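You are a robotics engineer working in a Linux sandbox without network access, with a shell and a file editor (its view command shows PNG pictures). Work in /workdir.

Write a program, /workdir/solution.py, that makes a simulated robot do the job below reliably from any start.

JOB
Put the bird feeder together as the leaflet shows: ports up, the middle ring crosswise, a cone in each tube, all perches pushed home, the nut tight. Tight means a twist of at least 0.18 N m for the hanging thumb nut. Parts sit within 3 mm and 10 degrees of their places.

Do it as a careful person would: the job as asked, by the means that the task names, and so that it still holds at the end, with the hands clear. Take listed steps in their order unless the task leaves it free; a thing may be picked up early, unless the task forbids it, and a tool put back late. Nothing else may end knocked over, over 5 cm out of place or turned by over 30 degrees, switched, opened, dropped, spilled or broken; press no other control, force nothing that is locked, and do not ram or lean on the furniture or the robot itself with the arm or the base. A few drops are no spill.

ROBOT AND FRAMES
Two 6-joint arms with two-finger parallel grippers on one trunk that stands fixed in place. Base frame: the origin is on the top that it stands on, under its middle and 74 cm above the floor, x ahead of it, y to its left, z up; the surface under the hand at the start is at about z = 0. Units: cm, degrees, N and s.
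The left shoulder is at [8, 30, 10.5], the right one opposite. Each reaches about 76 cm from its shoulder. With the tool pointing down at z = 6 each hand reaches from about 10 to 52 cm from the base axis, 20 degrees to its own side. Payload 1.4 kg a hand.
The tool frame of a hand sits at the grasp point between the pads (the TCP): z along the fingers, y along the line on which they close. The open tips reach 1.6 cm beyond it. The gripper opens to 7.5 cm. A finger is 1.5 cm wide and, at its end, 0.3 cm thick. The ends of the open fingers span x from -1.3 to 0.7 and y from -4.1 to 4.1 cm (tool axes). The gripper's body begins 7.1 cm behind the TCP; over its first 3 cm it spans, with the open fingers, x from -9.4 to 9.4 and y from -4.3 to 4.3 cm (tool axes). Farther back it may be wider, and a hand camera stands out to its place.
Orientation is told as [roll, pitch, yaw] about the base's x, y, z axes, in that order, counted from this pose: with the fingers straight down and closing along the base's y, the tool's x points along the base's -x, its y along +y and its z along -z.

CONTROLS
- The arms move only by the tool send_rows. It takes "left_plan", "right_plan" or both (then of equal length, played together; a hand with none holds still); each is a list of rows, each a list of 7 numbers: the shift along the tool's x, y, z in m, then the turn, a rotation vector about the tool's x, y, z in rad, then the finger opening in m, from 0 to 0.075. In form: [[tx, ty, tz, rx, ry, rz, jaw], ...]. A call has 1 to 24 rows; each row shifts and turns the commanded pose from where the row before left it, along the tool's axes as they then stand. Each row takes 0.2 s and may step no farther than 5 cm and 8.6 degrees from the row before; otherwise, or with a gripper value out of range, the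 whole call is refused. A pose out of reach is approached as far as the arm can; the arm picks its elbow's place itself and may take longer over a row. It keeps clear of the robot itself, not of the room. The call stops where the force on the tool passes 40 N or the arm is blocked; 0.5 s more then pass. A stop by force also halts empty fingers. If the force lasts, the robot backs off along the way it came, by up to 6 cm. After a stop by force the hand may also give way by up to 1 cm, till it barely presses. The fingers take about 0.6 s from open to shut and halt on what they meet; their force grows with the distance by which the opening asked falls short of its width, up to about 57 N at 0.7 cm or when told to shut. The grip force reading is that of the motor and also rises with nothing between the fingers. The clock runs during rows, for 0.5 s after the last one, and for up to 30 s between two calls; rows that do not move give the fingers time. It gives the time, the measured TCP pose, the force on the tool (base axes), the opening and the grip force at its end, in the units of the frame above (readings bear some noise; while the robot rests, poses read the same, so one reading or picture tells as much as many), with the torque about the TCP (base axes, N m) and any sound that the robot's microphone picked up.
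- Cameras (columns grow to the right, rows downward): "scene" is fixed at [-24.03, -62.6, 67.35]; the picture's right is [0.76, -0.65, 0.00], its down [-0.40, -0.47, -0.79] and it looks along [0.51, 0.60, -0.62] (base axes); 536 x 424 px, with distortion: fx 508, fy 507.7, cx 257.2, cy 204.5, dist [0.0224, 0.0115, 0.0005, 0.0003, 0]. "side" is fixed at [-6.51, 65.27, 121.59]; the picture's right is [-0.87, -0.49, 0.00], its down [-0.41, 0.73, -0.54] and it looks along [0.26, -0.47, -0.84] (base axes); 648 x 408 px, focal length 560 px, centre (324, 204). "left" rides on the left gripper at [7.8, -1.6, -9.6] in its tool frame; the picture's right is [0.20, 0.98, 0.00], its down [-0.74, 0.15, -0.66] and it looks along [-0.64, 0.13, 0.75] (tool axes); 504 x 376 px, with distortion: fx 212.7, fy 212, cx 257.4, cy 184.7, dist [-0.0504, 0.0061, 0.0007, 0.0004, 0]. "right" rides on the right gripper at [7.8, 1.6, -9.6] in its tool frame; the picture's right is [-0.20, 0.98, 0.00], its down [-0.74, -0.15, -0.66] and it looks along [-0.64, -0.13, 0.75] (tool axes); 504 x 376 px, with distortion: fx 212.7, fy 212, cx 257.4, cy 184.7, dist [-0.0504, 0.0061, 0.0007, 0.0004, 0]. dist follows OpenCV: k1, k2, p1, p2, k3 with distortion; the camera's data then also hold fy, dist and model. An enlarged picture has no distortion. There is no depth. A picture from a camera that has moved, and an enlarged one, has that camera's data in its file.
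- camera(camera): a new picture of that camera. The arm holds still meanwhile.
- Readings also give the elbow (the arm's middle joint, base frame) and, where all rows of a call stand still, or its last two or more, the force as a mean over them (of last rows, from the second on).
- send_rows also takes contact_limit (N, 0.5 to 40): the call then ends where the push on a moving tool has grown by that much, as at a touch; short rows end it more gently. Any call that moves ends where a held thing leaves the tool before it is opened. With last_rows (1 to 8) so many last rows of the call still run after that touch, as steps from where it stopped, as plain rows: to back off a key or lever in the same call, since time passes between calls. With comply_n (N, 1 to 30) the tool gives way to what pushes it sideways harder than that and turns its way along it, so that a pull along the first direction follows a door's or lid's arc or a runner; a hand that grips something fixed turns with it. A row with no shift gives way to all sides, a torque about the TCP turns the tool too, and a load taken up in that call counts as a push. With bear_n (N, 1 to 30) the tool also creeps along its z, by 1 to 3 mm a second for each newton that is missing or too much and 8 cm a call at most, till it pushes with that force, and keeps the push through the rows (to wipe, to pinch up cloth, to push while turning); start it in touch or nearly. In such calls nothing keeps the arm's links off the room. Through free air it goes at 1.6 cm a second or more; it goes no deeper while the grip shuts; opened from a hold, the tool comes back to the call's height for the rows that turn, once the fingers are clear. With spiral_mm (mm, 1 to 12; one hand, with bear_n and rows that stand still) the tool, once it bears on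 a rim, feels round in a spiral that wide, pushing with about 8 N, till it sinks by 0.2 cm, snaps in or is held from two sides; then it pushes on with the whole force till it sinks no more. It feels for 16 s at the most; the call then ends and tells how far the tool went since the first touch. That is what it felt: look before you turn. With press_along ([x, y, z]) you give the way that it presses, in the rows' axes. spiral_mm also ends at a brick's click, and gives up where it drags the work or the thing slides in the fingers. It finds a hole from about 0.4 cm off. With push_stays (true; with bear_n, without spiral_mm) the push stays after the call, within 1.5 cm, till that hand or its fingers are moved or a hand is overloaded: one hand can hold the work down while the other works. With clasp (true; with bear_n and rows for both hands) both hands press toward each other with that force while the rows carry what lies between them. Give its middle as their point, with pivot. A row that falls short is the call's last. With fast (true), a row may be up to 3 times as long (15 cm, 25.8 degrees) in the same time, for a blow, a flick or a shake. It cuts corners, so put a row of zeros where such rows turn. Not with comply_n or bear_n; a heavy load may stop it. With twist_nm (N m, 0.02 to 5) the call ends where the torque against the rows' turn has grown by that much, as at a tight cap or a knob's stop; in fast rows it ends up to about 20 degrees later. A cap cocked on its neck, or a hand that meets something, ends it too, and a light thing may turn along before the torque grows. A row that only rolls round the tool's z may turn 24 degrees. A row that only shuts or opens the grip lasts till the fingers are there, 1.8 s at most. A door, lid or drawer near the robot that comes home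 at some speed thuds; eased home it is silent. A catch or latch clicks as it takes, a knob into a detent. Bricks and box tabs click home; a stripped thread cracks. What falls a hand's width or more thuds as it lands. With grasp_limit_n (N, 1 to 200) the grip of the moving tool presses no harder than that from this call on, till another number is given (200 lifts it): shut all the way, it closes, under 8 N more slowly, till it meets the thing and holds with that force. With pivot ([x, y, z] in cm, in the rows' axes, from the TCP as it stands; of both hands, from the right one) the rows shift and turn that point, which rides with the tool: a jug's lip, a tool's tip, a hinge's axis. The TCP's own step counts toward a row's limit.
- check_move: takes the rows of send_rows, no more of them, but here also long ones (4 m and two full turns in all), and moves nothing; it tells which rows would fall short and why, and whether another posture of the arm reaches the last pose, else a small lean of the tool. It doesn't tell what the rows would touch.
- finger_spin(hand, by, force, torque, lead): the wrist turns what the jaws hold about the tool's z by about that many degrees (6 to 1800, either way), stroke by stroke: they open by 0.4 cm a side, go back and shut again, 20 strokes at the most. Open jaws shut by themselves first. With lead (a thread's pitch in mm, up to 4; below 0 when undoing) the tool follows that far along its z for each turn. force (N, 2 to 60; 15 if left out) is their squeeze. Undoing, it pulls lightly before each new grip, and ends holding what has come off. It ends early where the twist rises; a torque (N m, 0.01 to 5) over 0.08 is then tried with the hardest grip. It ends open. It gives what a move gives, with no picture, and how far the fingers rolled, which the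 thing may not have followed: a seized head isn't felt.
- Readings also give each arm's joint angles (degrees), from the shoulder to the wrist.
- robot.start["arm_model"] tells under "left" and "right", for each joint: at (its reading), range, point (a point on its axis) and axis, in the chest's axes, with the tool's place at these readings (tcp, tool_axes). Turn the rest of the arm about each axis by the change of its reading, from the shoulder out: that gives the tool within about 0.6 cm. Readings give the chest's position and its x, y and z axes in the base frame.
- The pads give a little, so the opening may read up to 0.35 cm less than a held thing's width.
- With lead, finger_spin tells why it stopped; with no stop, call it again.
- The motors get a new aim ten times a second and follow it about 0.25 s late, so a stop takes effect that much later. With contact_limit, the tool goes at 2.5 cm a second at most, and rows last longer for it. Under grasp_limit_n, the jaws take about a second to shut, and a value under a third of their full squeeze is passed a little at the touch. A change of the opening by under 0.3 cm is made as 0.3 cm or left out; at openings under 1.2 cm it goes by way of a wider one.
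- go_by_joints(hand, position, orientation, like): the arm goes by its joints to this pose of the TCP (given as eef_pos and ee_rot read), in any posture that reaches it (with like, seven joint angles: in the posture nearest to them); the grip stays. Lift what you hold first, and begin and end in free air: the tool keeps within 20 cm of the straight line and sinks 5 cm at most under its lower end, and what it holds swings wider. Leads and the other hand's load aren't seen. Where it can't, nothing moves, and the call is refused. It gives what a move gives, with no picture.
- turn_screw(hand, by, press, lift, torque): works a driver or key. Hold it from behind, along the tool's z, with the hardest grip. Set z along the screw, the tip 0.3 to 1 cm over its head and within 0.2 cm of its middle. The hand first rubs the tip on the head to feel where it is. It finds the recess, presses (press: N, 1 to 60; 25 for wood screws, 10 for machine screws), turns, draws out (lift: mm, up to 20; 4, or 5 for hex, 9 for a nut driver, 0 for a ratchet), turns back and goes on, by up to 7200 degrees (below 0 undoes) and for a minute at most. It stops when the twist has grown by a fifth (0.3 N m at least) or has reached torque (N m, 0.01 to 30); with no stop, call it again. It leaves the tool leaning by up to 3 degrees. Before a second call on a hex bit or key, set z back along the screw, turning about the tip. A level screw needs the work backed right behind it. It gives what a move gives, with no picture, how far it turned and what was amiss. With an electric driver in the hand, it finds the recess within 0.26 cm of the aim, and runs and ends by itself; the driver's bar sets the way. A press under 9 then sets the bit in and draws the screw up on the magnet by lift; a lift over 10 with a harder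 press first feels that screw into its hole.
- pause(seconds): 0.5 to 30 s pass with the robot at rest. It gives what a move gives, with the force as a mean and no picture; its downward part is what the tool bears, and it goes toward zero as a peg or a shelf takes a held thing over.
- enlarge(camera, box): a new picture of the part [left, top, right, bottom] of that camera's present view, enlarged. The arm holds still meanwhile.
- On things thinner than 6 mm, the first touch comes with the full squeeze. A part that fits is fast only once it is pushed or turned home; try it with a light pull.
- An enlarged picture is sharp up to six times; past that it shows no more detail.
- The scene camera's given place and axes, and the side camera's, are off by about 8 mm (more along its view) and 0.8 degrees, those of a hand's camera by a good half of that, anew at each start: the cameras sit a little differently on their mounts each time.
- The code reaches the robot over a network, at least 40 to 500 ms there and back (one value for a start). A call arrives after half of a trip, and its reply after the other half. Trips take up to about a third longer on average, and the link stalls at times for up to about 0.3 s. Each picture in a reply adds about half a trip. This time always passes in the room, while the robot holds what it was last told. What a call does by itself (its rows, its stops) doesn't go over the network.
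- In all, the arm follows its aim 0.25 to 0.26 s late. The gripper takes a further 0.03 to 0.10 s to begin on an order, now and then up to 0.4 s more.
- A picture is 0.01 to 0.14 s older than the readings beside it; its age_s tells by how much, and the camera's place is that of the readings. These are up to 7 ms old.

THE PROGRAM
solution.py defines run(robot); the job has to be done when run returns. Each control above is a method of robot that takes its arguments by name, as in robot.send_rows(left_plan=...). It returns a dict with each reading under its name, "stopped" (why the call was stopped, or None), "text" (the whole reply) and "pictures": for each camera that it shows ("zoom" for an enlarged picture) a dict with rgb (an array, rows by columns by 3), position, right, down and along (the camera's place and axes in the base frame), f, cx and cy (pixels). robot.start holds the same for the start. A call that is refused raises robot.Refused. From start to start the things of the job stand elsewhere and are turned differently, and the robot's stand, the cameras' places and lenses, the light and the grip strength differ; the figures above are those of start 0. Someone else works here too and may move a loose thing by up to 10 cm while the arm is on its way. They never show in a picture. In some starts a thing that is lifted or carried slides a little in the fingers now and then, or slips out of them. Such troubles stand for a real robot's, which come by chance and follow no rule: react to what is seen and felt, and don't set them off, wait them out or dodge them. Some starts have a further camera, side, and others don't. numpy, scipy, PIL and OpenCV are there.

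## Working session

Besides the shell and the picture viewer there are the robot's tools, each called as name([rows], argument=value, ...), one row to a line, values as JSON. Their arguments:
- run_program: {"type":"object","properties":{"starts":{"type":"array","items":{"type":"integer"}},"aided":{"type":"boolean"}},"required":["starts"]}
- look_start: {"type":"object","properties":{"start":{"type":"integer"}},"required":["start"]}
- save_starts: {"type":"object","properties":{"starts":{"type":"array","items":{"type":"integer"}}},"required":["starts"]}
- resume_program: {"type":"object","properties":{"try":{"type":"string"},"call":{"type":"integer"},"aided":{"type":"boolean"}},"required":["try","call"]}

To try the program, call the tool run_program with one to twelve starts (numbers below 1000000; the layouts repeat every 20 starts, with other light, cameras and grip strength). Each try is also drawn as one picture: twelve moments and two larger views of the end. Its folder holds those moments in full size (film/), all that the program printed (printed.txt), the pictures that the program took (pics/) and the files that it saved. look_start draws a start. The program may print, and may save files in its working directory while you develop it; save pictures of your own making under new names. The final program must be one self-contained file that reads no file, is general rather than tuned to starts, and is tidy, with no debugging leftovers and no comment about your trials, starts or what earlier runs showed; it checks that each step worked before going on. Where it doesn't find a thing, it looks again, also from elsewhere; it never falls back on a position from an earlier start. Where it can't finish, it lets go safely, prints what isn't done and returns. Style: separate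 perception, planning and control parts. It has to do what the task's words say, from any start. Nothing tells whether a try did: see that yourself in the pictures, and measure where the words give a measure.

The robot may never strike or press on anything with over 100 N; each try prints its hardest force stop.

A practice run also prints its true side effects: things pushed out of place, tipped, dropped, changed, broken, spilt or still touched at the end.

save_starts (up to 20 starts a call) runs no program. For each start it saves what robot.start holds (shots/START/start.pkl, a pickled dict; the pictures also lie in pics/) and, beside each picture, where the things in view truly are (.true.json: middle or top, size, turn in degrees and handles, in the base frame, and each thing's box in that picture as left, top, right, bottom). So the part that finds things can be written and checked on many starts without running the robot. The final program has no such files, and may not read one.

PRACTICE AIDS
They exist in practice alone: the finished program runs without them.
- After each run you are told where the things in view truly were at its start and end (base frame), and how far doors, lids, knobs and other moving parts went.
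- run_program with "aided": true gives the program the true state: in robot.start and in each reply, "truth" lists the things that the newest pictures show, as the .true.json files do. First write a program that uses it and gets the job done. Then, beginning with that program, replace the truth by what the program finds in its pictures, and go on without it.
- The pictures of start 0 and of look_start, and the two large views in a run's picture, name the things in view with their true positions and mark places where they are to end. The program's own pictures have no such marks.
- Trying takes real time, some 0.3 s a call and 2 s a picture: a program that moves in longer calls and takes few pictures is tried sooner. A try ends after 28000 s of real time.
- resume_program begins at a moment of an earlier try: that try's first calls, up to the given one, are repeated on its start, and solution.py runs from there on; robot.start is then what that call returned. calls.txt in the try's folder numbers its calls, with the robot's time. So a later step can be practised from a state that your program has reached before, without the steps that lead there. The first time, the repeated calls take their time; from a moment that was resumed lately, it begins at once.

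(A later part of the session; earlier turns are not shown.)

run_program(starts=[123,124,125,126,127,128,129,130,131,132,133,134], aided=true)

```text
start 123: the program ran to its end; ended at 2241 s after 1741 calls; force stops 0; side effects: none; picture: runs/036_start123/film.png
truly, at the start (base frame, cm): bird feeder base middle [26.0, -3.0, 12.4], turned -90.0 degrees; port ring middle [38.4, 35.8, 1.9], turned -88.0 degrees; yellow seed cone middle [38.9, 18.2, 1.7], turned -88.0 degrees; clear seed tube middle [38.7, 25.6, 2.3], turned -88.0 degrees; wooden perch middle [26.6, -27.3, 2.0], turned -90.0 degrees; wooden perch middle [26.6, -39.7, 2.0], turned -90.0 degrees; port ring middle [28.5, 35.5, 1.9], turned -88.0 degrees; yellow seed cone middle [28.9, 17.9, 1.7], turned -88.0 degrees; clear seed tube middle [28.7, 25.3, 2.3], turned -88.0 degrees; wooden perch middle [21.6, -27.3, 2.0], turned -90.0 degrees; wooden perch middle [21.6, -39.7, 2.0], turned -90.0 degrees; port ring middle [18.5, 35.2, 1.9], turned -88.0 degrees; yellow seed cone middle [18.9, 17.6, 1.7], turned -88.0 degrees; clear seed tube middle [18.7, 25.0, 2.3], turned -88.0 degrees; wooden perch middle [16.6, -27.3, 2.0], turned -90.0 degrees; wooden perch middle [16.6, -39.7, 2.0], turned -90.0 degrees
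truly, at the end (base frame, cm): bird feeder base middle [27.3, -2.7, 12.4], turned -105.0 degrees; port ring middle [27.3, -2.7, 9.1], turned -106.0 degrees; yellow seed cone middle [27.3, -2.8, 5.7], turned 146.0 degrees; clear seed tube middle [27.3, -2.7, 6.3], turned -122.0 degrees; wooden perch middle [21.5, -1.0, 2.9], turned 164.0 degrees; wooden perch middle [33.1, -4.4, 14.1], turned 163.0 degrees; port ring middle [27.3, -2.7, 3.5], turned 164.0 degrees; yellow seed cone middle [27.2, -2.7, 11.3], turned 151.0 degrees; clear seed tube middle [27.3, -2.7, 11.9], turned -82.0 degrees; wooden perch middle [25.6, -8.5, 8.5], turned 74.0 degrees; wooden perch middle [33.1, -4.4, 2.9], turned 164.0 degrees; port ring middle [27.3, -2.7, 14.7], turned -16.0 degrees; yellow seed cone middle [27.3, -2.7, 16.9], turned -174.0 degrees; clear seed tube middle [27.3, -2.7, 17.5], turned -158.0 degrees; wooden perch middle [21.5, -1.0, 14.1], turned -17.0 degrees; wooden perch middle [28.9, 3.1, 8.5], turned 74.0 degrees
== call 1727 step15 t=2217 real 5698
!! 1424 no free way for the right arm
 , 12.4], -105.0, 0)]
   stack [ 0.27  0.22  0.01  0.06 -0.03 -7.15] 0.48
== call 1727 step15 t=2217 real 5698
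END step 15
real 5731 cpu 631 calls 1741 pics 585

start 124: the program ran to its end; ended at 2324 s after 1675 calls; force stops 0; side effects: none; picture: runs/036_start124/film.png
truly, at the start (base frame, cm): bird feeder base middle [26.0, -3.0, 12.4], turned -90.0 degrees; port ring middle [38.5, 36.2, 1.9], turned -91.0 degrees; yellow seed cone middle [38.3, 18.6, 1.7], turned -91.0 degrees; clear seed tube middle [38.4, 26.0, 2.3], turned -91.0 degrees; wooden perch middle [26.6, -27.3, 2.0], turned -90.0 degrees; wooden perch middle [26.6, -39.7, 2.0], turned -90.0 degrees; port ring middle [28.5, 36.4, 1.9], turned -91.0 degrees; yellow seed cone middle [28.3, 18.8, 1.7], turned -91.0 degrees; clear seed tube middle [28.4, 26.2, 2.3], turned -91.0 degrees; wooden perch middle [21.6, -27.3, 2.0], turned -90.0 degrees; wooden perch middle [21.6, -39.7, 2.0], turned -90.0 degrees; port ring middle [18.5, 36.5, 1.9], turned -91.0 degrees; yellow seed cone middle [18.3, 18.9, 1.7], turned -91.0 degrees; clear seed tube middle [18.4, 26.3, 2.3], turned -91.0 degrees; wooden perch middle [16.6, -27.3, 2.0], turned -90.0 degrees; wooden perch middle [16.6, -39.7, 2.0], turned -90.0 degrees
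truly, at the end (base frame, cm): bird feeder base middle [26.7, -2.4, 12.4], turned -100.0 degrees; port ring middle [26.7, -2.4, 9.1], turned -101.0 degrees; yellow seed cone middle [26.7, -2.4, 5.7], turned 157.0 degrees; clear seed tube middle [26.7, -2.4, 6.3], turned -87.0 degrees; wooden perch middle [32.6, -3.7, 2.9], turned -12.0 degrees; wooden perch middle [20.7, -1.3, 14.1], turned -11.0 degrees; port ring middle [26.7, -2.4, 3.5], turned 168.0 degrees; yellow seed cone middle [26.7, -2.4, 11.3], turned 166.0 degrees; clear seed tube middle [26.7, -2.4, 17.5], turned -116.0 degrees; wooden perch middle [27.9, 3.5, 8.5], turned -101.0 degrees; wooden perch middle [20.8, -1.2, 2.9], turned 168.0 degrees; port ring middle [26.7, -2.4, 14.7], turned 169.0 degrees; yellow seed cone middle [26.7, -2.4, 16.9], turned -147.0 degrees; clear seed tube middle [26.6, -2.4, 11.9], turned -146.0 degrees; wooden perch middle [32.6, -3.6, 14.1], turned 169.0 degrees; wooden perch middle [25.5, -8.4, 8.5], turned -102.0 degrees
== call 1654 step15 t=2295 real 5893
 , 12.4], -100.0, 0)]
   stack [ 0.04 -0.07  0.15  0.03  0.08  1.14] 0.50
== call 1654 step15 t=2295 real 5893
END step 15
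real 5931 cpu 650 calls 1675 pics 551

start 125: the program ran to its end; ended at 4362 s after 3522 calls; force stops 0; side effects: none; picture: runs/036_start125/film.png
truly, at the start (base frame, cm): bird feeder base middle [26.0, -3.0, 12.4], turned -90.0 degrees; port ring middle [39.5, 34.7, 1.9], turned -90.0 degrees; yellow seed cone middle [39.5, 17.1, 1.7], turned -90.0 degrees; clear seed tube middle [39.5, 24.5, 2.3], turned -90.0 degrees; wooden perch middle [26.6, -27.3, 2.0], turned -90.0 degrees; wooden perch middle [26.6, -39.7, 2.0], turned -90.0 degrees; port ring middle [29.5, 34.7, 1.9], turned -90.0 degrees; yellow seed cone middle [29.5, 17.1, 1.7], turned -90.0 degrees; clear seed tube middle [29.5, 24.5, 2.3], turned -90.0 degrees; wooden perch middle [21.6, -27.3, 2.0], turned -90.0 degrees; wooden perch middle [21.6, -39.7, 2.0], turned -90.0 degrees; port ring middle [19.5, 34.7, 1.9], turned -90.0 degrees; yellow seed cone middle [19.5, 17.1, 1.7], turned -90.0 degrees; clear seed tube middle [19.5, 24.5, 2.3], turned -90.0 degrees; wooden perch middle [16.6, -27.3, 2.0], turned -90.0 degrees; wooden perch middle [16.6, -39.7, 2.0], turned -90.0 degrees
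truly, at the end (base frame, cm): bird feeder base middle [26.4, -4.4, 12.4], turned -91.0 degrees; port ring middle [26.5, -4.4, 9.1], turned 88.0 degrees; yellow seed cone middle [26.4, -4.5, 5.7], turned 172.0 degrees; clear seed tube middle [26.5, -4.4, 6.3], turned -110.0 degrees; wooden perch middle [26.7, 1.6, 8.5], turned 88.0 degrees; wooden perch middle [32.5, -4.7, 2.9], turned -3.0 degrees; port ring middle [26.5, -4.4, 3.5], turned 178.0 degrees; yellow seed cone middle [26.4, -4.4, 11.3], turned 169.0 degrees; clear seed tube middle [26.5, -4.5, 11.9], turned -64.0 degrees; wooden perch middle [26.3, -10.5, 8.5], turned -92.0 degrees; wooden perch middle [20.4, -4.2, 3.0], turned 177.0 degrees; port ring middle [26.4, -4.4, 14.7], turned -3.0 degrees; yellow seed cone middle [26.5, -4.4, 16.9], turned -152.0 degrees; clear seed tube middle [26.4, -4.4, 17.7], turned -148.0 degrees; wooden perch middle [20.4, -4.1, 14.1], turned -3.0 degrees; wooden perch middle [32.5, -4.7, 14.1], turned -3.0 degrees
== call 3505 trouble t=4344 real 7652
!! 2938 no part that is needed next can be grasped
!! 3462 no nut to be found
!! 3505 no part that is needed next can be grasped
!! GAVE UP no part that is needed next can be grasped
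  can be grasped
== call 3505 trouble t=4344 real 7652
!! GAVE UP no part that is needed next can be grasped
END step 13
real 7670 cpu 1122 calls 3522 pics 1281

start 126: the program ran to its end; ended at 2772 s after 1723 calls; force stops 0; side effects: none; picture: runs/036_start126/film.png
truly, at the start (base frame, cm): bird feeder base middle [26.0, -3.0, 12.4], turned -90.0 degrees; port ring middle [39.1, 34.7, 1.9], turned -90.0 degrees; yellow seed cone middle [39.0, 17.1, 1.7], turned -90.0 degrees; clear seed tube middle [39.1, 24.5, 2.3], turned -90.0 degrees; wooden perch middle [26.6, -27.3, 2.0], turned -90.0 degrees; wooden perch middle [26.6, -39.7, 2.0], turned -90.0 degrees; port ring middle [29.1, 34.7, 1.9], turned -90.0 degrees; yellow seed cone middle [29.0, 17.1, 1.7], turned -90.0 degrees; clear seed tube middle [29.1, 24.5, 2.3], turned -90.0 degrees; wooden perch middle [21.6, -27.3, 2.0], turned -90.0 degrees; wooden perch middle [21.6, -39.7, 2.0], turned -90.0 degrees; port ring middle [19.1, 34.7, 1.9], turned -90.0 degrees; yellow seed cone middle [19.0, 17.1, 1.7], turned -90.0 degrees; clear seed tube middle [19.1, 24.5, 2.3], turned -90.0 degrees; wooden perch middle [16.6, -27.3, 2.0], turned -90.0 degrees; wooden perch middle [16.6, -39.7, 2.0], turned -90.0 degrees
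truly, at the end (base frame, cm): bird feeder base middle [26.8, -3.7, 12.4], turned -98.0 degrees; port ring middle [26.8, -3.6, 9.1], turned 81.0 degrees; yellow seed cone middle [26.7, -3.7, 5.7], turned 167.0 degrees; clear seed tube middle [26.8, -3.6, 6.3], turned -93.0 degrees; wooden perch middle [20.8, -2.8, 2.9], turned 171.0 degrees; wooden perch middle [27.7, 2.3, 8.5], turned 81.0 degrees; port ring middle [26.8, -3.7, 3.5], turned -8.0 degrees; yellow seed cone middle [26.8, -3.7, 11.3], turned 179.0 degrees; clear seed tube middle [26.8, -3.7, 17.5], turned -94.0 degrees; wooden perch middle [25.8, -9.6, 8.5], turned 81.0 degrees; wooden perch middle [32.8, -4.6, 2.9], turned -9.0 degrees; port ring middle [26.8, -3.7, 14.7], turned -8.0 degrees; yellow seed cone middle [26.8, -3.7, 16.9], turned -69.0 degrees; clear seed tube middle [26.8, -3.7, 11.9], turned -158.0 degrees; wooden perch middle [20.8, -2.8, 14.1], turned -8.0 degrees; wooden perch middle [32.8, -4.6, 14.1], turned -8.0 degrees
== call 1707 step15 t=2746 real 6555
!! 532 no free way for the left arm
!! 1422 no free way for the right arm
 7, 12.4], -98.0, 0)]
   stack [ 0.03 -0.06 -0.2   0.12 -0.58  0.18] 0.48
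== call 1707 step15 t=2746 real 6555
END step 15
real 6578 cpu 763 calls 1723 pics 574

start 127: the program ran to its end; ended at 2765 s after 2011 calls; force stops 0; side effects: none; picture: runs/036_start127/film.png
truly, at the start (base frame, cm): bird feeder base middle [31.0, -3.0, 12.4], turned -90.0 degrees; port ring middle [44.5, 34.7, 1.9], turned -90.0 degrees; yellow seed cone middle [44.5, 17.1, 1.7], turned -90.0 degrees; clear seed tube middle [44.5, 24.5, 2.3], turned -90.0 degrees; wooden perch middle [31.6, -27.3, 2.0], turned -90.0 degrees; wooden perch middle [31.6, -39.7, 2.0], turned -90.0 degrees; port ring middle [34.5, 34.7, 1.9], turned -90.0 degrees; yellow seed cone middle [34.5, 17.1, 1.7], turned -90.0 degrees; clear seed tube middle [34.5, 24.5, 2.3], turned -90.0 degrees; wooden perch middle [26.6, -27.3, 2.0], turned -90.0 degrees; wooden perch middle [26.6, -39.7, 2.0], turned -90.0 degrees; port ring middle [24.5, 34.7, 1.9], turned -90.0 degrees; yellow seed cone middle [24.5, 17.1, 1.7], turned -90.0 degrees; clear seed tube middle [24.5, 24.5, 2.3], turned -90.0 degrees; wooden perch middle [21.6, -27.3, 2.0], turned -90.0 degrees; wooden perch middle [21.6, -39.7, 2.0], turned -90.0 degrees
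truly, at the end (base frame, cm): bird feeder base middle [31.3, -3.0, 12.4], turned -89.0 degrees; port ring middle [31.4, -3.1, 14.7], turned -178.0 degrees; yellow seed cone middle [31.4, -3.0, 16.9], turned 162.0 degrees; clear seed tube middle [31.3, -3.1, 6.3], turned -80.0 degrees; wooden perch middle [37.4, -2.7, 2.9], turned -177.0 degrees; wooden perch middle [25.3, -3.4, 2.9], turned -177.0 degrees; port ring middle [31.3, -3.0, 3.5], turned 3.0 degrees; yellow seed cone middle [31.3, -3.1, 5.7], turned 176.0 degrees; clear seed tube middle [31.4, -3.1, 11.9], turned -68.0 degrees; wooden perch middle [31.9, -9.1, 8.5], turned 95.0 degrees; wooden perch middle [37.4, -2.8, 14.1], turned 2.0 degrees; port ring middle [31.3, -3.0, 9.1], turned 95.0 degrees; yellow seed cone middle [31.4, -3.0, 11.3], turned -167.0 degrees; clear seed tube middle [31.4, -3.1, 17.5], turned -172.0 degrees; wooden perch middle [25.3, -3.2, 14.1], turned 1.0 degrees; wooden perch middle [30.8, 3.0, 8.5], turned 96.0 degrees
== call 1987 step15 t=2733 real 6358
!! 342 the right arm was stopped: stopped in row 4 (right hand): the held thing left the tool; the commanded p
!! 713 the base isn't where it was
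!! 1040 the left arm was stopped: stopped in row 4 (left hand): the held thing left the tool; the commanded po
 0, 12.4], -89.0, 0)]
   stack [-0.46 -0.33  0.14  0.33  0.18  0.22] 0.51
== call 1987 step15 t=2733 real 6358
END step 15
real 6398 cpu 797 calls 2011 pics 686

start 128: the program ran to its end; ended at 2396 s after 1632 calls; force stops 0; side effects: none; picture: runs/036_start128/film.png
truly, at the start (base frame, cm): bird feeder base middle [26.0, -3.0, 12.4], turned -90.0 degrees; port ring middle [39.5, 34.7, 1.9], turned -90.0 degrees; yellow seed cone middle [39.5, 17.1, 1.7], turned -90.0 degrees; clear seed tube middle [39.5, 24.5, 2.3], turned -90.0 degrees; wooden perch middle [27.9, -31.7, 2.0], turned -94.0 degrees; wooden perch middle [27.0, -44.0, 2.0], turned -94.0 degrees; port ring middle [29.5, 34.7, 1.9], turned -90.0 degrees; yellow seed cone middle [29.5, 17.1, 1.7], turned -90.0 degrees; clear seed tube middle [29.5, 24.5, 2.3], turned -90.0 degrees; wooden perch middle [22.9, -31.3, 2.0], turned -94.0 degrees; wooden perch middle [22.0, -43.7, 2.0], turned -94.0 degrees; port ring middle [19.5, 34.7, 1.9], turned -90.0 degrees; yellow seed cone middle [19.5, 17.1, 1.7], turned -90.0 degrees; clear seed tube middle [19.5, 24.5, 2.3], turned -90.0 degrees; wooden perch middle [17.9, -30.9, 2.0], turned -94.0 degrees; wooden perch middle [17.0, -43.3, 2.0], turned -94.0 degrees
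truly, at the end (base frame, cm): bird feeder base middle [26.8, -3.0, 12.4], turned -92.0 degrees; port ring middle [26.8, -3.0, 9.1], turned -94.0 degrees; yellow seed cone middle [26.8, -3.0, 5.7], turned -146.0 degrees; clear seed tube middle [26.8, -3.0, 6.3], turned -81.0 degrees; wooden perch middle [20.8, -2.7, 3.0], turned -3.0 degrees; wooden perch middle [27.2, 3.0, 8.5], turned 86.0 degrees; port ring middle [26.8, -3.0, 3.5], turned -3.0 degrees; yellow seed cone middle [26.8, -3.0, 11.3], turned 178.0 degrees; clear seed tube middle [26.8, -3.0, 11.9], turned -72.0 degrees; wooden perch middle [32.8, -3.4, 2.9], turned 176.0 degrees; wooden perch middle [32.9, -3.3, 14.1], turned -3.0 degrees; port ring middle [26.8, -3.0, 14.7], turned -2.0 degrees; yellow seed cone middle [26.8, -3.0, 16.9], turned -168.0 degrees; clear seed tube middle [26.8, -3.0, 17.5], turned -146.0 degrees; wooden perch middle [20.8, -2.7, 14.1], turned 177.0 degrees; wooden perch middle [26.4, -9.1, 8.5], turned -94.0 degrees
== call 1616 step15 t=2374 real 5906
 0, 12.4], -93.0, 0)]
   stack [ 0.   -0.06  0.    0.12  0.03  1.08] 0.59
== call 1616 step15 t=2374 real 5906
END step 15
real 5931 cpu 648 calls 1632 pics 542

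start 129: the program ran to its end; ended at 2210 s after 1602 calls; force stops 0; side effects: none; picture: runs/036_start129/film.png
truly, at the start (base frame, cm): bird feeder base middle [31.0, -8.0, 12.4], turned -90.0 degrees; port ring middle [42.0, 31.2, 1.9], turned -90.0 degrees; yellow seed cone middle [42.2, 13.6, 1.7], turned -90.0 degrees; clear seed tube middle [42.1, 21.0, 2.3], turned -90.0 degrees; wooden perch middle [31.0, -34.6, 2.0], turned -95.0 degrees; wooden perch middle [30.0, -47.0, 2.0], turned -95.0 degrees; port ring middle [32.0, 31.1, 1.9], turned -90.0 degrees; yellow seed cone middle [32.2, 13.5, 1.7], turned -90.0 degrees; clear seed tube middle [32.1, 20.9, 2.3], turned -90.0 degrees; wooden perch middle [26.1, -34.2, 2.0], turned -95.0 degrees; wooden perch middle [25.0, -46.6, 2.0], turned -95.0 degrees; port ring middle [22.0, 31.0, 1.9], turned -90.0 degrees; yellow seed cone middle [22.2, 13.4, 1.7], turned -90.0 degrees; clear seed tube middle [22.1, 20.8, 2.3], turned -90.0 degrees; wooden perch middle [21.1, -33.8, 2.0], turned -95.0 degrees; wooden perch middle [20.1, -46.2, 2.0], turned -95.0 degrees
truly, at the end (base frame, cm): bird feeder base middle [31.3, -8.0, 12.4], turned -91.0 degrees; port ring middle [31.3, -8.0, 9.1], turned 87.0 degrees; yellow seed cone middle [31.3, -8.1, 5.7], turned 163.0 degrees; clear seed tube middle [31.3, -8.0, 6.3], turned -71.0 degrees; wooden perch middle [37.4, -8.2, 2.9], turned 178.0 degrees; wooden perch middle [31.6, -2.0, 8.5], turned 87.0 degrees; port ring middle [31.3, -8.1, 3.5], turned 179.0 degrees; yellow seed cone middle [31.2, -8.0, 11.3], turned -174.0 degrees; clear seed tube middle [31.3, -8.1, 17.5], turned -82.0 degrees; wooden perch middle [31.0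, -14.1, 8.5], turned -93.0 degrees; wooden perch middle [37.3, -8.3, 14.1], turned -2.0 degrees; port ring middle [31.3, -8.1, 14.7], turned -2.0 degrees; yellow seed cone middle [31.3, -8.0, 16.9], turned -145.0 degrees; clear seed tube middle [31.3, -8.1, 11.9], turned -164.0 degrees; wooden perch middle [25.2, -7.9, 14.1], turned -2.0 degrees; wooden perch middle [25.2, -7.9, 3.0], turned 178.0 degrees
== call 1585 step15 t=2188 real 5585
!! 1287 no free way for the right arm
 0, 12.4], -92.0, 0)]
   stack [ 0.03 -0.08 -0.03  0.06 -0.04  0.15] 0.50
== call 1585 step15 t=2188 real 5585
END step 15
real 5612 cpu 688 calls 1602 pics 532

start 130: the program ran to its end; ended at 2430 s after 1654 calls; force stops 0; side effects: none; picture: runs/036_start130/film.png
truly, at the start (base frame, cm): bird feeder base middle [26.0, -3.0, 12.4], turned -90.0 degrees; port ring middle [39.5, 34.7, 1.9], turned -90.0 degrees; yellow seed cone middle [39.5, 17.1, 1.7], turned -90.0 degrees; clear seed tube middle [39.5, 24.5, 2.3], turned -90.0 degrees; wooden perch middle [26.6, -27.3, 2.0], turned -90.0 degrees; wooden perch middle [26.6, -39.7, 2.0], turned -90.0 degrees; port ring middle [29.5, 34.7, 1.9], turned -90.0 degrees; yellow seed cone middle [29.5, 17.1, 1.7], turned -90.0 degrees; clear seed tube middle [29.5, 24.5, 2.3], turned -90.0 degrees; wooden perch middle [21.6, -27.3, 2.0], turned -90.0 degrees; wooden perch middle [21.6, -39.7, 2.0], turned -90.0 degrees; port ring middle [19.5, 34.7, 1.9], turned -90.0 degrees; yellow seed cone middle [19.5, 17.1, 1.7], turned -90.0 degrees; clear seed tube middle [19.5, 24.5, 2.3], turned -90.0 degrees; wooden perch middle [16.6, -27.3, 2.0], turned -90.0 degrees; wooden perch middle [16.6, -39.7, 2.0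], turned -90.0 degrees
truly, at the end (base frame, cm): bird feeder base middle [26.9, -3.5, 12.4], turned -96.0 degrees; port ring middle [26.9, -3.6, 9.1], turned -95.0 degrees; yellow seed cone middle [26.9, -3.6, 11.3], turned -172.0 degrees; clear seed tube middle [26.9, -3.6, 6.3], turned -75.0 degrees; wooden perch middle [32.9, -4.3, 2.9], turned -7.0 degrees; wooden perch middle [26.3, -9.6, 8.5], turned -96.0 degrees; port ring middle [26.9, -3.6, 3.5], turned -6.0 degrees; yellow seed cone middle [26.9, -3.6, 5.7], turned 175.0 degrees; clear seed tube middle [26.9, -3.6, 11.9], turned -71.0 degrees; wooden perch middle [27.5, 2.5, 8.5], turned -96.0 degrees; wooden perch middle [20.9, -2.9, 2.9], turned -7.0 degrees; port ring middle [26.9, -3.6, 14.7], turned -6.0 degrees; yellow seed cone middle [26.9, -3.6, 16.9], turned -66.0 degrees; clear seed tube middle [26.9, -3.6, 17.5], turned -141.0 degrees; wooden perch middle [20.9, -2.9, 14.1], turned -6.0 degrees; wooden perch middle [33.0, -4.2, 14.1], turned -6.0 degrees
== call 1638 step15 t=2405 real 6033
 5, 12.4], -96.0, 0)]
   stack [-0.01 -0.03  0.   -0.06  0.29 -1.28] 0.52
== call 1638 step15 t=2405 real 6033
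END step 15
real 6061 cpu 694 calls 1654 pics 524

start 131: the program ran to its end; ended at 3267 s after 1839 calls; force stops 0; side effects: none; picture: runs/036_start131/film.png
truly, at the start (base frame, cm): bird feeder base middle [31.0, -8.0, 12.4], turned -90.0 degrees; port ring middle [44.1, 30.6, 1.9], turned -90.0 degrees; yellow seed cone middle [44.0, 13.0, 1.7], turned -90.0 degrees; clear seed tube middle [44.1, 20.4, 2.3], turned -90.0 degrees; wooden perch middle [29.4, -36.2, 2.0], turned -83.0 degrees; wooden perch middle [30.9, -48.5, 2.0], turned -83.0 degrees; port ring middle [34.1, 30.7, 1.9], turned -90.0 degrees; yellow seed cone middle [34.0, 13.1, 1.7], turned -90.0 degrees; clear seed tube middle [34.1, 20.5, 2.3], turned -90.0 degrees; wooden perch middle [24.4, -36.8, 2.0], turned -83.0 degrees; wooden perch middle [26.0, -49.1, 2.0], turned -83.0 degrees; port ring middle [24.1, 30.7, 1.9], turned -90.0 degrees; yellow seed cone middle [24.0, 13.1, 1.7], turned -90.0 degrees; clear seed tube middle [24.1, 20.5, 2.3], turned -90.0 degrees; wooden perch middle [19.4, -37.4, 2.0], turned -83.0 degrees; wooden perch middle [21.0, -49.7, 2.0], turned -83.0 degrees
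truly, at the end (base frame, cm): bird feeder base middle [31.3, -8.0, 12.4], turned -89.0 degrees; port ring middle [31.3, -8.0, 9.1], turned 95.0 degrees; yellow seed cone middle [31.3, -8.0, 5.7], turned 168.0 degrees; clear seed tube middle [31.3, -8.0, 11.9], turned -89.0 degrees; wooden perch middle [37.4, -8.0, 2.9], turned -179.0 degrees; wooden perch middle [37.4, -7.7, 14.1], turned 3.0 degrees; port ring middle [31.3, -8.1, 3.5], turned 1.0 degrees; yellow seed cone middle [31.3, -8.0, 11.3], turned -180.0 degrees; clear seed tube middle [31.3, -8.0, 17.5], turned -72.0 degrees; wooden perch middle [25.3, -8.4, 14.1], turned -177.0 degrees; wooden perch middle [31.8, -14.1, 8.6], turned -85.0 degrees; port ring middle [31.3, -8.0, 14.7], turned 3.0 degrees; yellow seed cone middle [31.3, -8.0, 16.9], turned -153.0 degrees; clear seed tube middle [31.3, -8.0, 6.3], turned -159.0 degrees; wooden perch middle [30.8, -2.0, 8.5], turned 95.0 degrees; wooden perch middle [25.3, -8.2, 2.9], turned -179.0 degrees
== call 1822 step15 t=3239 real 6865
!! 785 the tube isn't where it was
!! 1535 no free way for the right arm
 0, 12.4], -89.0, 0)]
   stack [-0.01 -0.06 -0.11  0.06  0.11  0.15] 0.58
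== call 1822 step15 t=3239 real 6865
END step 15
real 6890 cpu 763 calls 1839 pics 615

start 132: the program ran to its end; ended at 2380 s after 1780 calls; force stops 0; side effects: none; picture: runs/036_start132/film.png
truly, at the start (base frame, cm): bird feeder base middle [31.0, -8.0, 12.4], turned -90.0 degrees; port ring middle [42.7, 30.7, 1.9], turned -91.0 degrees; yellow seed cone middle [42.5, 13.1, 1.7], turned -91.0 degrees; clear seed tube middle [42.6, 20.5, 2.3], turned -91.0 degrees; wooden perch middle [31.6, -32.3, 2.0], turned -90.0 degrees; wooden perch middle [31.6, -44.7, 2.0], turned -90.0 degrees; port ring middle [32.7, 30.8, 1.9], turned -91.0 degrees; yellow seed cone middle [32.5, 13.2, 1.7], turned -91.0 degrees; clear seed tube middle [32.6, 20.6, 2.3], turned -91.0 degrees; wooden perch middle [26.6, -32.3, 2.0], turned -90.0 degrees; wooden perch middle [26.6, -44.7, 2.0], turned -90.0 degrees; port ring middle [22.7, 31.0, 1.9], turned -91.0 degrees; yellow seed cone middle [22.5, 13.4, 1.7], turned -91.0 degrees; clear seed tube middle [22.6, 20.8, 2.3], turned -91.0 degrees; wooden perch middle [21.6, -32.3, 2.0], turned -90.0 degrees; wooden perch middle [21.6, -44.7, 2.0], turned -90.0 degrees
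truly, at the end (base frame, cm): bird feeder base middle [31.3, -8.2, 12.4], turned -88.0 degrees; port ring middle [31.4, -8.3, 14.7], turned -178.0 degrees; yellow seed cone middle [31.4, -8.3, 5.7], turned 170.0 degrees; clear seed tube middle [31.3, -8.3, 11.9], turned -129.0 degrees; wooden perch middle [25.3, -8.5, 14.1], turned -178.0 degrees; wooden perch middle [25.3, -8.5, 3.0], turned -177.0 degrees; port ring middle [31.4, -8.3, 3.5], turned -177.0 degrees; yellow seed cone middle [31.4, -8.3, 11.3], turned -177.0 degrees; clear seed tube middle [31.4, -8.3, 17.5], turned -80.0 degrees; wooden perch middle [31.5, -14.3, 8.5], turned 91.0 degrees; wooden perch middle [37.4, -8.0, 2.9], turned 3.0 degrees; port ring middle [31.4, -8.3, 9.1], turned 91.0 degrees; yellow seed cone middle [31.4, -8.3, 16.9], turned -161.0 degrees; clear seed tube middle [31.4, -8.2, 6.3], turned -173.0 degrees; wooden perch middle [31.2, -2.2, 8.5], turned -89.0 degrees; wooden perch middle [37.4, -8.1, 14.1], turned 2.0 degrees
== call 1764 step15 t=2360 real 5755
!! 749 the tube isn't where it was
 3, 12.4], -88.0, 0)]
   stack [-0.02 -0.01 -0.06  0.16 -0.07 -0.  ] 0.55
== call 1764 step15 t=2360 real 5755
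END step 15
real 5778 cpu 662 calls 1780 pics 600

start 133: the program ran to its end; ended at 2332 s after 1731 calls; force stops 0; side effects: none; picture: runs/036_start133/film.png
truly, at the start (base frame, cm): bird feeder base middle [31.0, 22.0, 12.4], turned -90.0 degrees; port ring middle [42.7, 59.7, 1.9], turned -91.0 degrees; yellow seed cone middle [42.6, 42.1, 1.7], turned -91.0 degrees; clear seed tube middle [42.6, 49.5, 2.3], turned -91.0 degrees; wooden perch middle [31.0, -4.8, 2.0], turned -93.0 degrees; wooden perch middle [30.4, -17.2, 2.0], turned -93.0 degrees; port ring middle [32.7, 59.8, 1.9], turned -91.0 degrees; yellow seed cone middle [32.6, 42.2, 1.7], turned -91.0 degrees; clear seed tube middle [32.6, 49.6, 2.3], turned -91.0 degrees; wooden perch middle [26.0, -4.6, 2.0], turned -93.0 degrees; wooden perch middle [25.4, -16.9, 2.0], turned -93.0 degrees; port ring middle [22.7, 59.9, 1.9], turned -91.0 degrees; yellow seed cone middle [22.6, 42.3, 1.7], turned -91.0 degrees; clear seed tube middle [22.6, 49.7, 2.3], turned -91.0 degrees; wooden perch middle [21.0, -4.3, 2.0], turned -93.0 degrees; wooden perch middle [20.4, -16.7, 2.0], turned -93.0 degrees
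truly, at the end (base frame, cm): bird feeder base middle [31.3, 21.9, 12.4], turned -89.0 degrees; port ring middle [31.3, 21.9, 14.7], turned 179.0 degrees; yellow seed cone middle [31.3, 21.9, 11.3], turned 171.0 degrees; clear seed tube middle [31.3, 21.9, 17.6], turned 171.0 degrees; wooden perch middle [37.3, 21.7, 14.2], turned 178.0 degrees; wooden perch middle [37.3, 21.9, 3.0], turned -180.0 degrees; port ring middle [31.3, 21.9, 9.1], turned -89.0 degrees; yellow seed cone middle [31.3, 21.9, 16.9], turned -159.0 degrees; clear seed tube middle [31.3, 21.9, 11.9], turned 174.0 degrees; wooden perch middle [31.3, 15.8, 8.6], turned 90.0 degrees; wooden perch middle [31.2, 27.9, 8.6], turned -90.0 degrees; port ring middle [31.3, 21.8, 3.5], turned -179.0 degrees; yellow seed cone middle [31.3, 21.8, 5.7], turned -166.0 degrees; clear seed tube middle [31.3, 21.9, 6.3], turned -76.0 degrees; wooden perch middle [25.2, 21.7, 2.9], turned 1.0 degrees; wooden perch middle [25.2, 22.0, 14.2], turned -1.0 degrees
== call 1710 trouble t=2300 real 5020
!! 1582 no free way for the left arm
!! 1650 no free way for the left arm
!! 1710 no free way for the left arm
!! GAVE UP no free way for the left arm
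  ]
   down 0.25 -1.0 [ 0.1   0.07 -0.02]
   down 0.05 -1.6 [0.09 0.02 0.04]
   down -0.1 0.7 [0.06 0.08 0.03]
END step 13
real 5065 cpu 832 calls 1731 pics 629

start 134: the program ran to its end; ended at 2692 s after 1679 calls; force stops 0; side effects: none; picture: runs/036_start134/film.png
truly, at the start (base frame, cm): bird feeder base middle [26.0, -3.0, 12.4], turned -90.0 degrees; port ring middle [39.5, 34.7, 1.9], turned -90.0 degrees; yellow seed cone middle [39.5, 17.1, 1.7], turned -90.0 degrees; clear seed tube middle [39.5, 24.5, 2.3], turned -90.0 degrees; wooden perch middle [26.9, -30.6, 2.0], turned -90.0 degrees; wooden perch middle [26.9, -43.0, 2.0], turned -90.0 degrees; port ring middle [29.5, 34.7, 1.9], turned -90.0 degrees; yellow seed cone middle [29.5, 17.1, 1.7], turned -90.0 degrees; clear seed tube middle [29.5, 24.5, 2.3], turned -90.0 degrees; wooden perch middle [21.9, -30.6, 2.0], turned -90.0 degrees; wooden perch middle [21.9, -43.0, 2.0], turned -90.0 degrees; port ring middle [19.5, 34.7, 1.9], turned -90.0 degrees; yellow seed cone middle [19.5, 17.1, 1.7], turned -90.0 degrees; clear seed tube middle [19.5, 24.5, 2.3], turned -90.0 degrees; wooden perch middle [16.9, -30.6, 2.0], turned -90.0 degrees; wooden perch middle [16.9, -43.0, 2.0], turned -90.0 degrees
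truly, at the end (base frame, cm): bird feeder base middle [31.2, -5.3, 12.4], turned -117.0 degrees; port ring middle [31.2, -5.2, 9.1], turned -113.0 degrees; yellow seed cone middle [31.2, -5.2, 11.3], turned 166.0 degrees; clear seed tube middle [31.2, -5.3, 6.3], turned -106.0 degrees; wooden perch middle [26.0, -2.2, 2.9], turned 149.0 degrees; wooden perch middle [36.3, -8.4, 2.9], turned -32.0 degrees; port ring middle [31.2, -5.3, 3.5], turned 149.0 degrees; yellow seed cone middle [31.2, -5.2, 5.7], turned 148.0 degrees; clear seed tube middle [29.5, 24.5, 2.3], turned -90.0 degrees; wooden perch middle [36.4, -8.3, 14.6], turned 150.0 degrees; wooden perch middle [28.8, -10.8, 8.5], turned -114.0 degrees; port ring middle [31.2, -5.3, 15.1], turned -29.0 degrees; yellow seed cone middle [24.6, 20.2, 1.7], turned -78.0 degrees; clear seed tube middle [31.2, -5.3, 12.1], turned -148.0 degrees; wooden perch middle [25.9, -2.2, 14.5], turned 149.0 degrees; wooden perch middle [33.7, 0.3, 8.6], turned 64.0 degrees
== call 1663 trouble t=2665 real 5673
!! 1372 the base isn't where it was
!! 1392 the base has been moved
!! 1663 the ring isn't on its seat
!! GAVE UP the ring isn't on its seat
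 !! 1663 the ring isn't on its seat
== call 1663 trouble t=2665 real 5673
!! GAVE UP the ring isn't on its seat
END step 8
real 5703 cpu 845 calls 1679 pics 650
```

```bash
cd /workdir; for s in 125 133 134; do echo "--- $s"; grep -E "^(!!|==)" runs/036_start$s/dev.txt | grep -v "trouble t=" | cut -c1-150; done
```

```text
--- 125
== call 156 step1 t=166 real 514
== call 184 step2 t=232 real 604
== call 412 step3 t=573 real 1434
== call 467 step4 t=639 real 1582
== call 521 step5 t=699 real 1704
!! 737 the ring and the rod aren't to be seen together
== call 867 step6 t=1189 real 2918
== call 923 step7 t=1250 real 3043
== call 978 step8 t=1313 real 3164
!! 1190 the ring sticks on the rod
== call 1324 step9 t=1776 real 4223
== call 1382 step10 t=1837 real 4329
== call 1446 step11 t=1916 real 4467
!! 1484 the roof and the rod aren't to be seen together
!! 1560 the roof and the rod aren't to be seen together
== call 1668 step12 t=2160 real 5009
!! 1696 the washer and the rod aren't to be seen together
!! 1741 no part that is needed next can be grasped
== call 1964 step13 t=2524 real 5610
!! 2093 the nut isn't where it was
!! 2603 no nut to be found
!! 2648 the nut isn't where it was
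!! 2938 no part that is needed next can be grasped
!! 3462 no nut to be found
!! 3505 no part that is needed next can be grasped
!! GAVE UP no part that is needed next can be grasped
--- 133
== call 139 step1 t=141 real 304
== call 174 step2 t=207 real 421
== call 377 step3 t=532 real 1272
!! 435 the cone didn't go over the rod
== call 534 step4 t=714 real 1687
== call 594 step5 t=800 real 1897
== call 802 step6 t=1093 real 2608
== call 869 step7 t=1166 real 2759
== call 934 step8 t=1240 real 2902
== call 1136 step9 t=1534 real 3556
== call 1185 step10 t=1587 real 3666
== call 1244 step11 t=1647 real 3794
== call 1313 step12 t=1727 real 3962
== call 1395 step13 t=1843 real 4197
!! 1414 no free way for the left arm
!! 1467 no free way for the left arm
!! 1525 no free way for the left arm
!! 1582 no free way for the left arm
!! 1650 no free way for the left arm
!! 1710 no free way for the left arm
!! GAVE UP no free way for the left arm
--- 134
== call 148 step1 t=202 real 540
== call 168 step2 t=262 real 600
== call 369 step3 t=630 real 1456
== call 431 step4 t=714 real 1610
!! 532 the tube and the rod aren't to be seen together
!! 638 the tube and the rod aren't to be seen together
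== call 754 step5 t=1175 real 2501
== call 963 step6 t=1566 real 3366
== call 1025 step7 t=1645 real 3505
== call 1097 step8 t=1750 real 3710
!! 1269 the base has been moved
!! 1316 the base isn't where it was
!! 1347 the base isn't where it was
!! 1372 the base isn't where it was
!! 1392 the base has been moved
!! 1663 the ring isn't on its seat
!! GAVE UP the ring isn't on its seat
```

View /workdir/runs/036_start125/film.png

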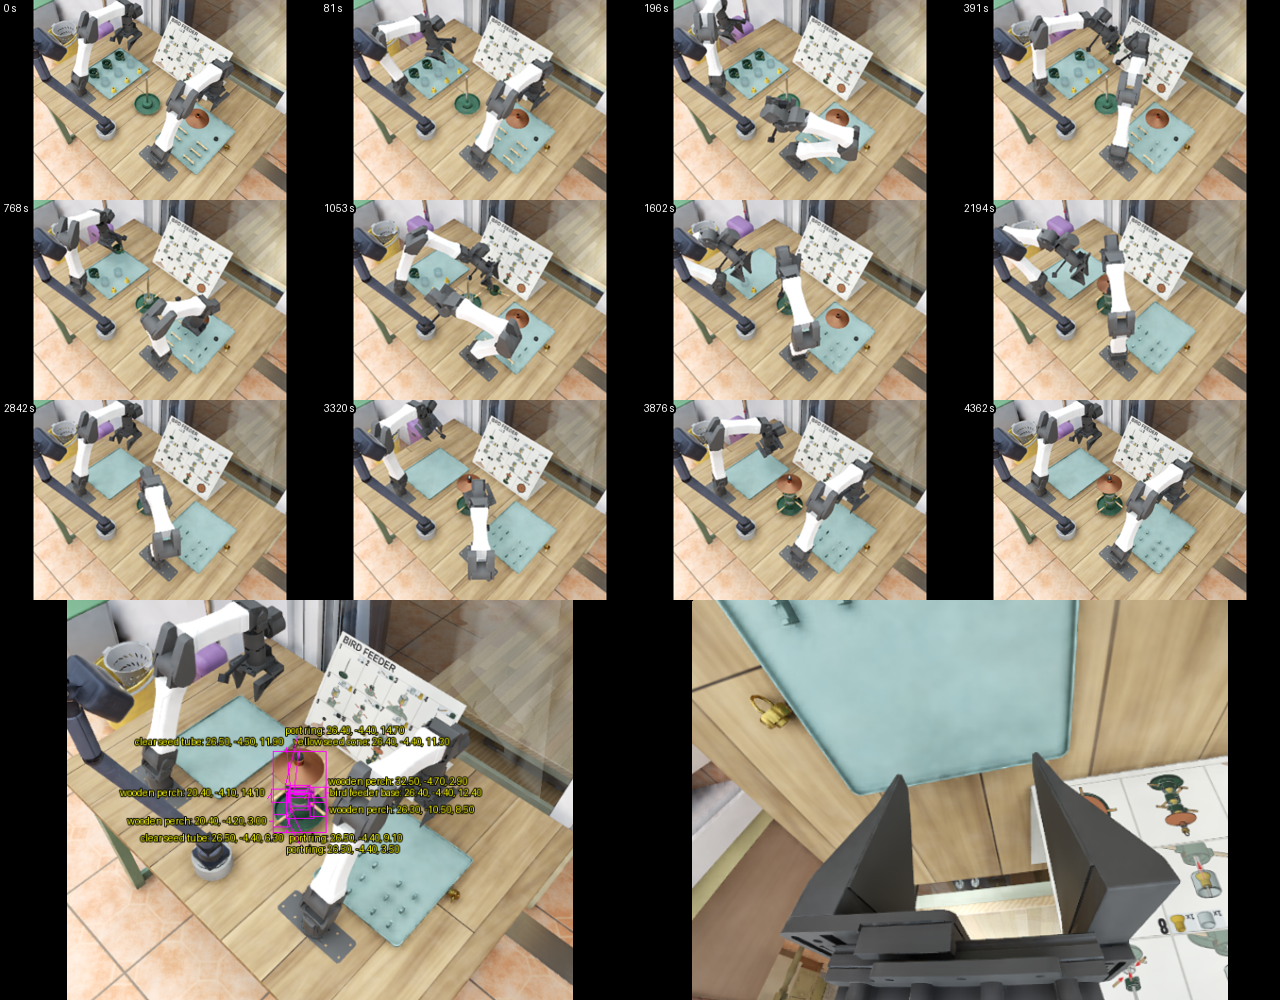

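```bash
cd /workdir && awk '/== call 1964/,0' runs/036_start125/dev.txt | grep -v "climb\|yaw\|stack" | cut -c1-170 | head -120
```

```text
== call 1964 step13 t=2524 real 5610
  seek nut 0.48/0.24(24.0 57.8 1.36) 0.34/0.32(34.9 -47.6 1.21) 0.33/0.02(35.7 56.2 0.83)
   lost []
   resting [(91, 0.3, 0.11), (-89, 0.33, 0.02)]
!! 2093 the nut isn't where it was
== call 2093 trouble t=2676 real 5795
  seek nut 0.29/0.41(35.9 -47.9 1.25) 0.34/0.18(35.8 58.0 0.72) 0.36/0.03(32.5 59.5 1.27)
  seek nut 0.29/0.41(35.9 -47.9 1.25) 0.34/0.18(35.8 58.0 0.72) 0.36/0.03(32.5 59.5 1.27)
   lost ['nut']
  seek nut 0.42/0.73(35.8 -49.2 1.10) 0.12/0.33(42.4 71.1 1.37)
  seek nut 0.42/0.73(35.8 -49.2 1.10) 0.12/0.33(42.4 71.1 1.37)
   lost ['nut']
  seek nut 0.33/0.44(35.6 -48.4 1.33) 0.40/0.06(32.4 56.7 0.74) 0.26/0.10(24.3 56.6 0.80)
  seek nut 0.33/0.44(35.6 -48.4 1.33) 0.40/0.06(32.4 56.7 0.74) 0.26/0.10(24.3 56.6 0.80)
   lost ['nut']
  seek nut 0.41/0.25(24.2 68.7 0.77) 0.38/0.14(23.3 63.7 0.91) 0.34/0.17(24.1 66.0 0.69)
   lost []
!! 2603 no nut to be found
== call 2603 trouble t=3278 real 6504
   resting [(-89, 0.33, 0.17), (91, 0.28, 0.14)]
!! 2648 the nut isn't where it was
== call 2648 trouble t=3332 real 6574
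  seek nut 0.29/0.40(34.9 -48.1 1.31)
  seek nut 0.29/0.40(34.9 -48.1 1.31)
   lost ['nut']
  seek nut 0.35/0.54(35.3 -49.5 0.84) 0.20/0.54(30.8 66.1 1.32) 0.37/0.12(36.2 59.0 1.17)
   lost []
   resting [(-159, 0.52, 0.52), (20, 0.43, 0.1)]
   ways 153 1.0 left -60
   handiest left 0.0 -60
!! 2938 no part that is needed next can be grasped
== call 2938 trouble t=3655 real 6903
  seek nut 0.35/0.41(35.0 -48.4 1.25) 0.54/0.00(31.0 68.7 1.29)
  seek nut 0.35/0.41(35.0 -48.4 1.25) 0.54/0.00(31.0 68.7 1.29)
   lost ['nut']
  seek nut 0.37/0.40(35.0 -48.3 1.46) 0.39/0.12(35.6 57.6 0.95) 0.31/0.25(42.4 66.1 1.21)
  seek nut 0.37/0.40(35.0 -48.3 1.46) 0.39/0.12(35.6 57.6 0.95) 0.31/0.25(42.4 66.1 1.21)
   lost ['nut']
  seek nut 0.52/0.00(25.6 60.4 1.16) 0.34/0.32(35.6 -47.9 1.33) 0.44/0.00(34.0 60.5 0.51)
  seek nut 0.52/0.00(25.6 60.4 1.16) 0.34/0.32(35.6 -47.9 1.33) 0.44/0.00(34.0 60.5 0.51)
   lost ['nut']
  seek nut 0.45/0.76(36.1 -49.1 1.29) 0.18/0.21(20.2 64.2 1.30)
   lost []
!! 3462 no nut to be found
== call 3462 trouble t=4285 real 7578
   resting [(-159, 0.43, 0.33), (21, 0.36, 0.17)]
   ways 151 0.98 left -60
   handiest left 0.0 -60
!! 3505 no part that is needed next can be grasped
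== call 3505 trouble t=4344 real 7652
!! GAVE UP no part that is needed next can be grasped
END step 13
real 7670 cpu 1122 calls 3522 pics 1281
```

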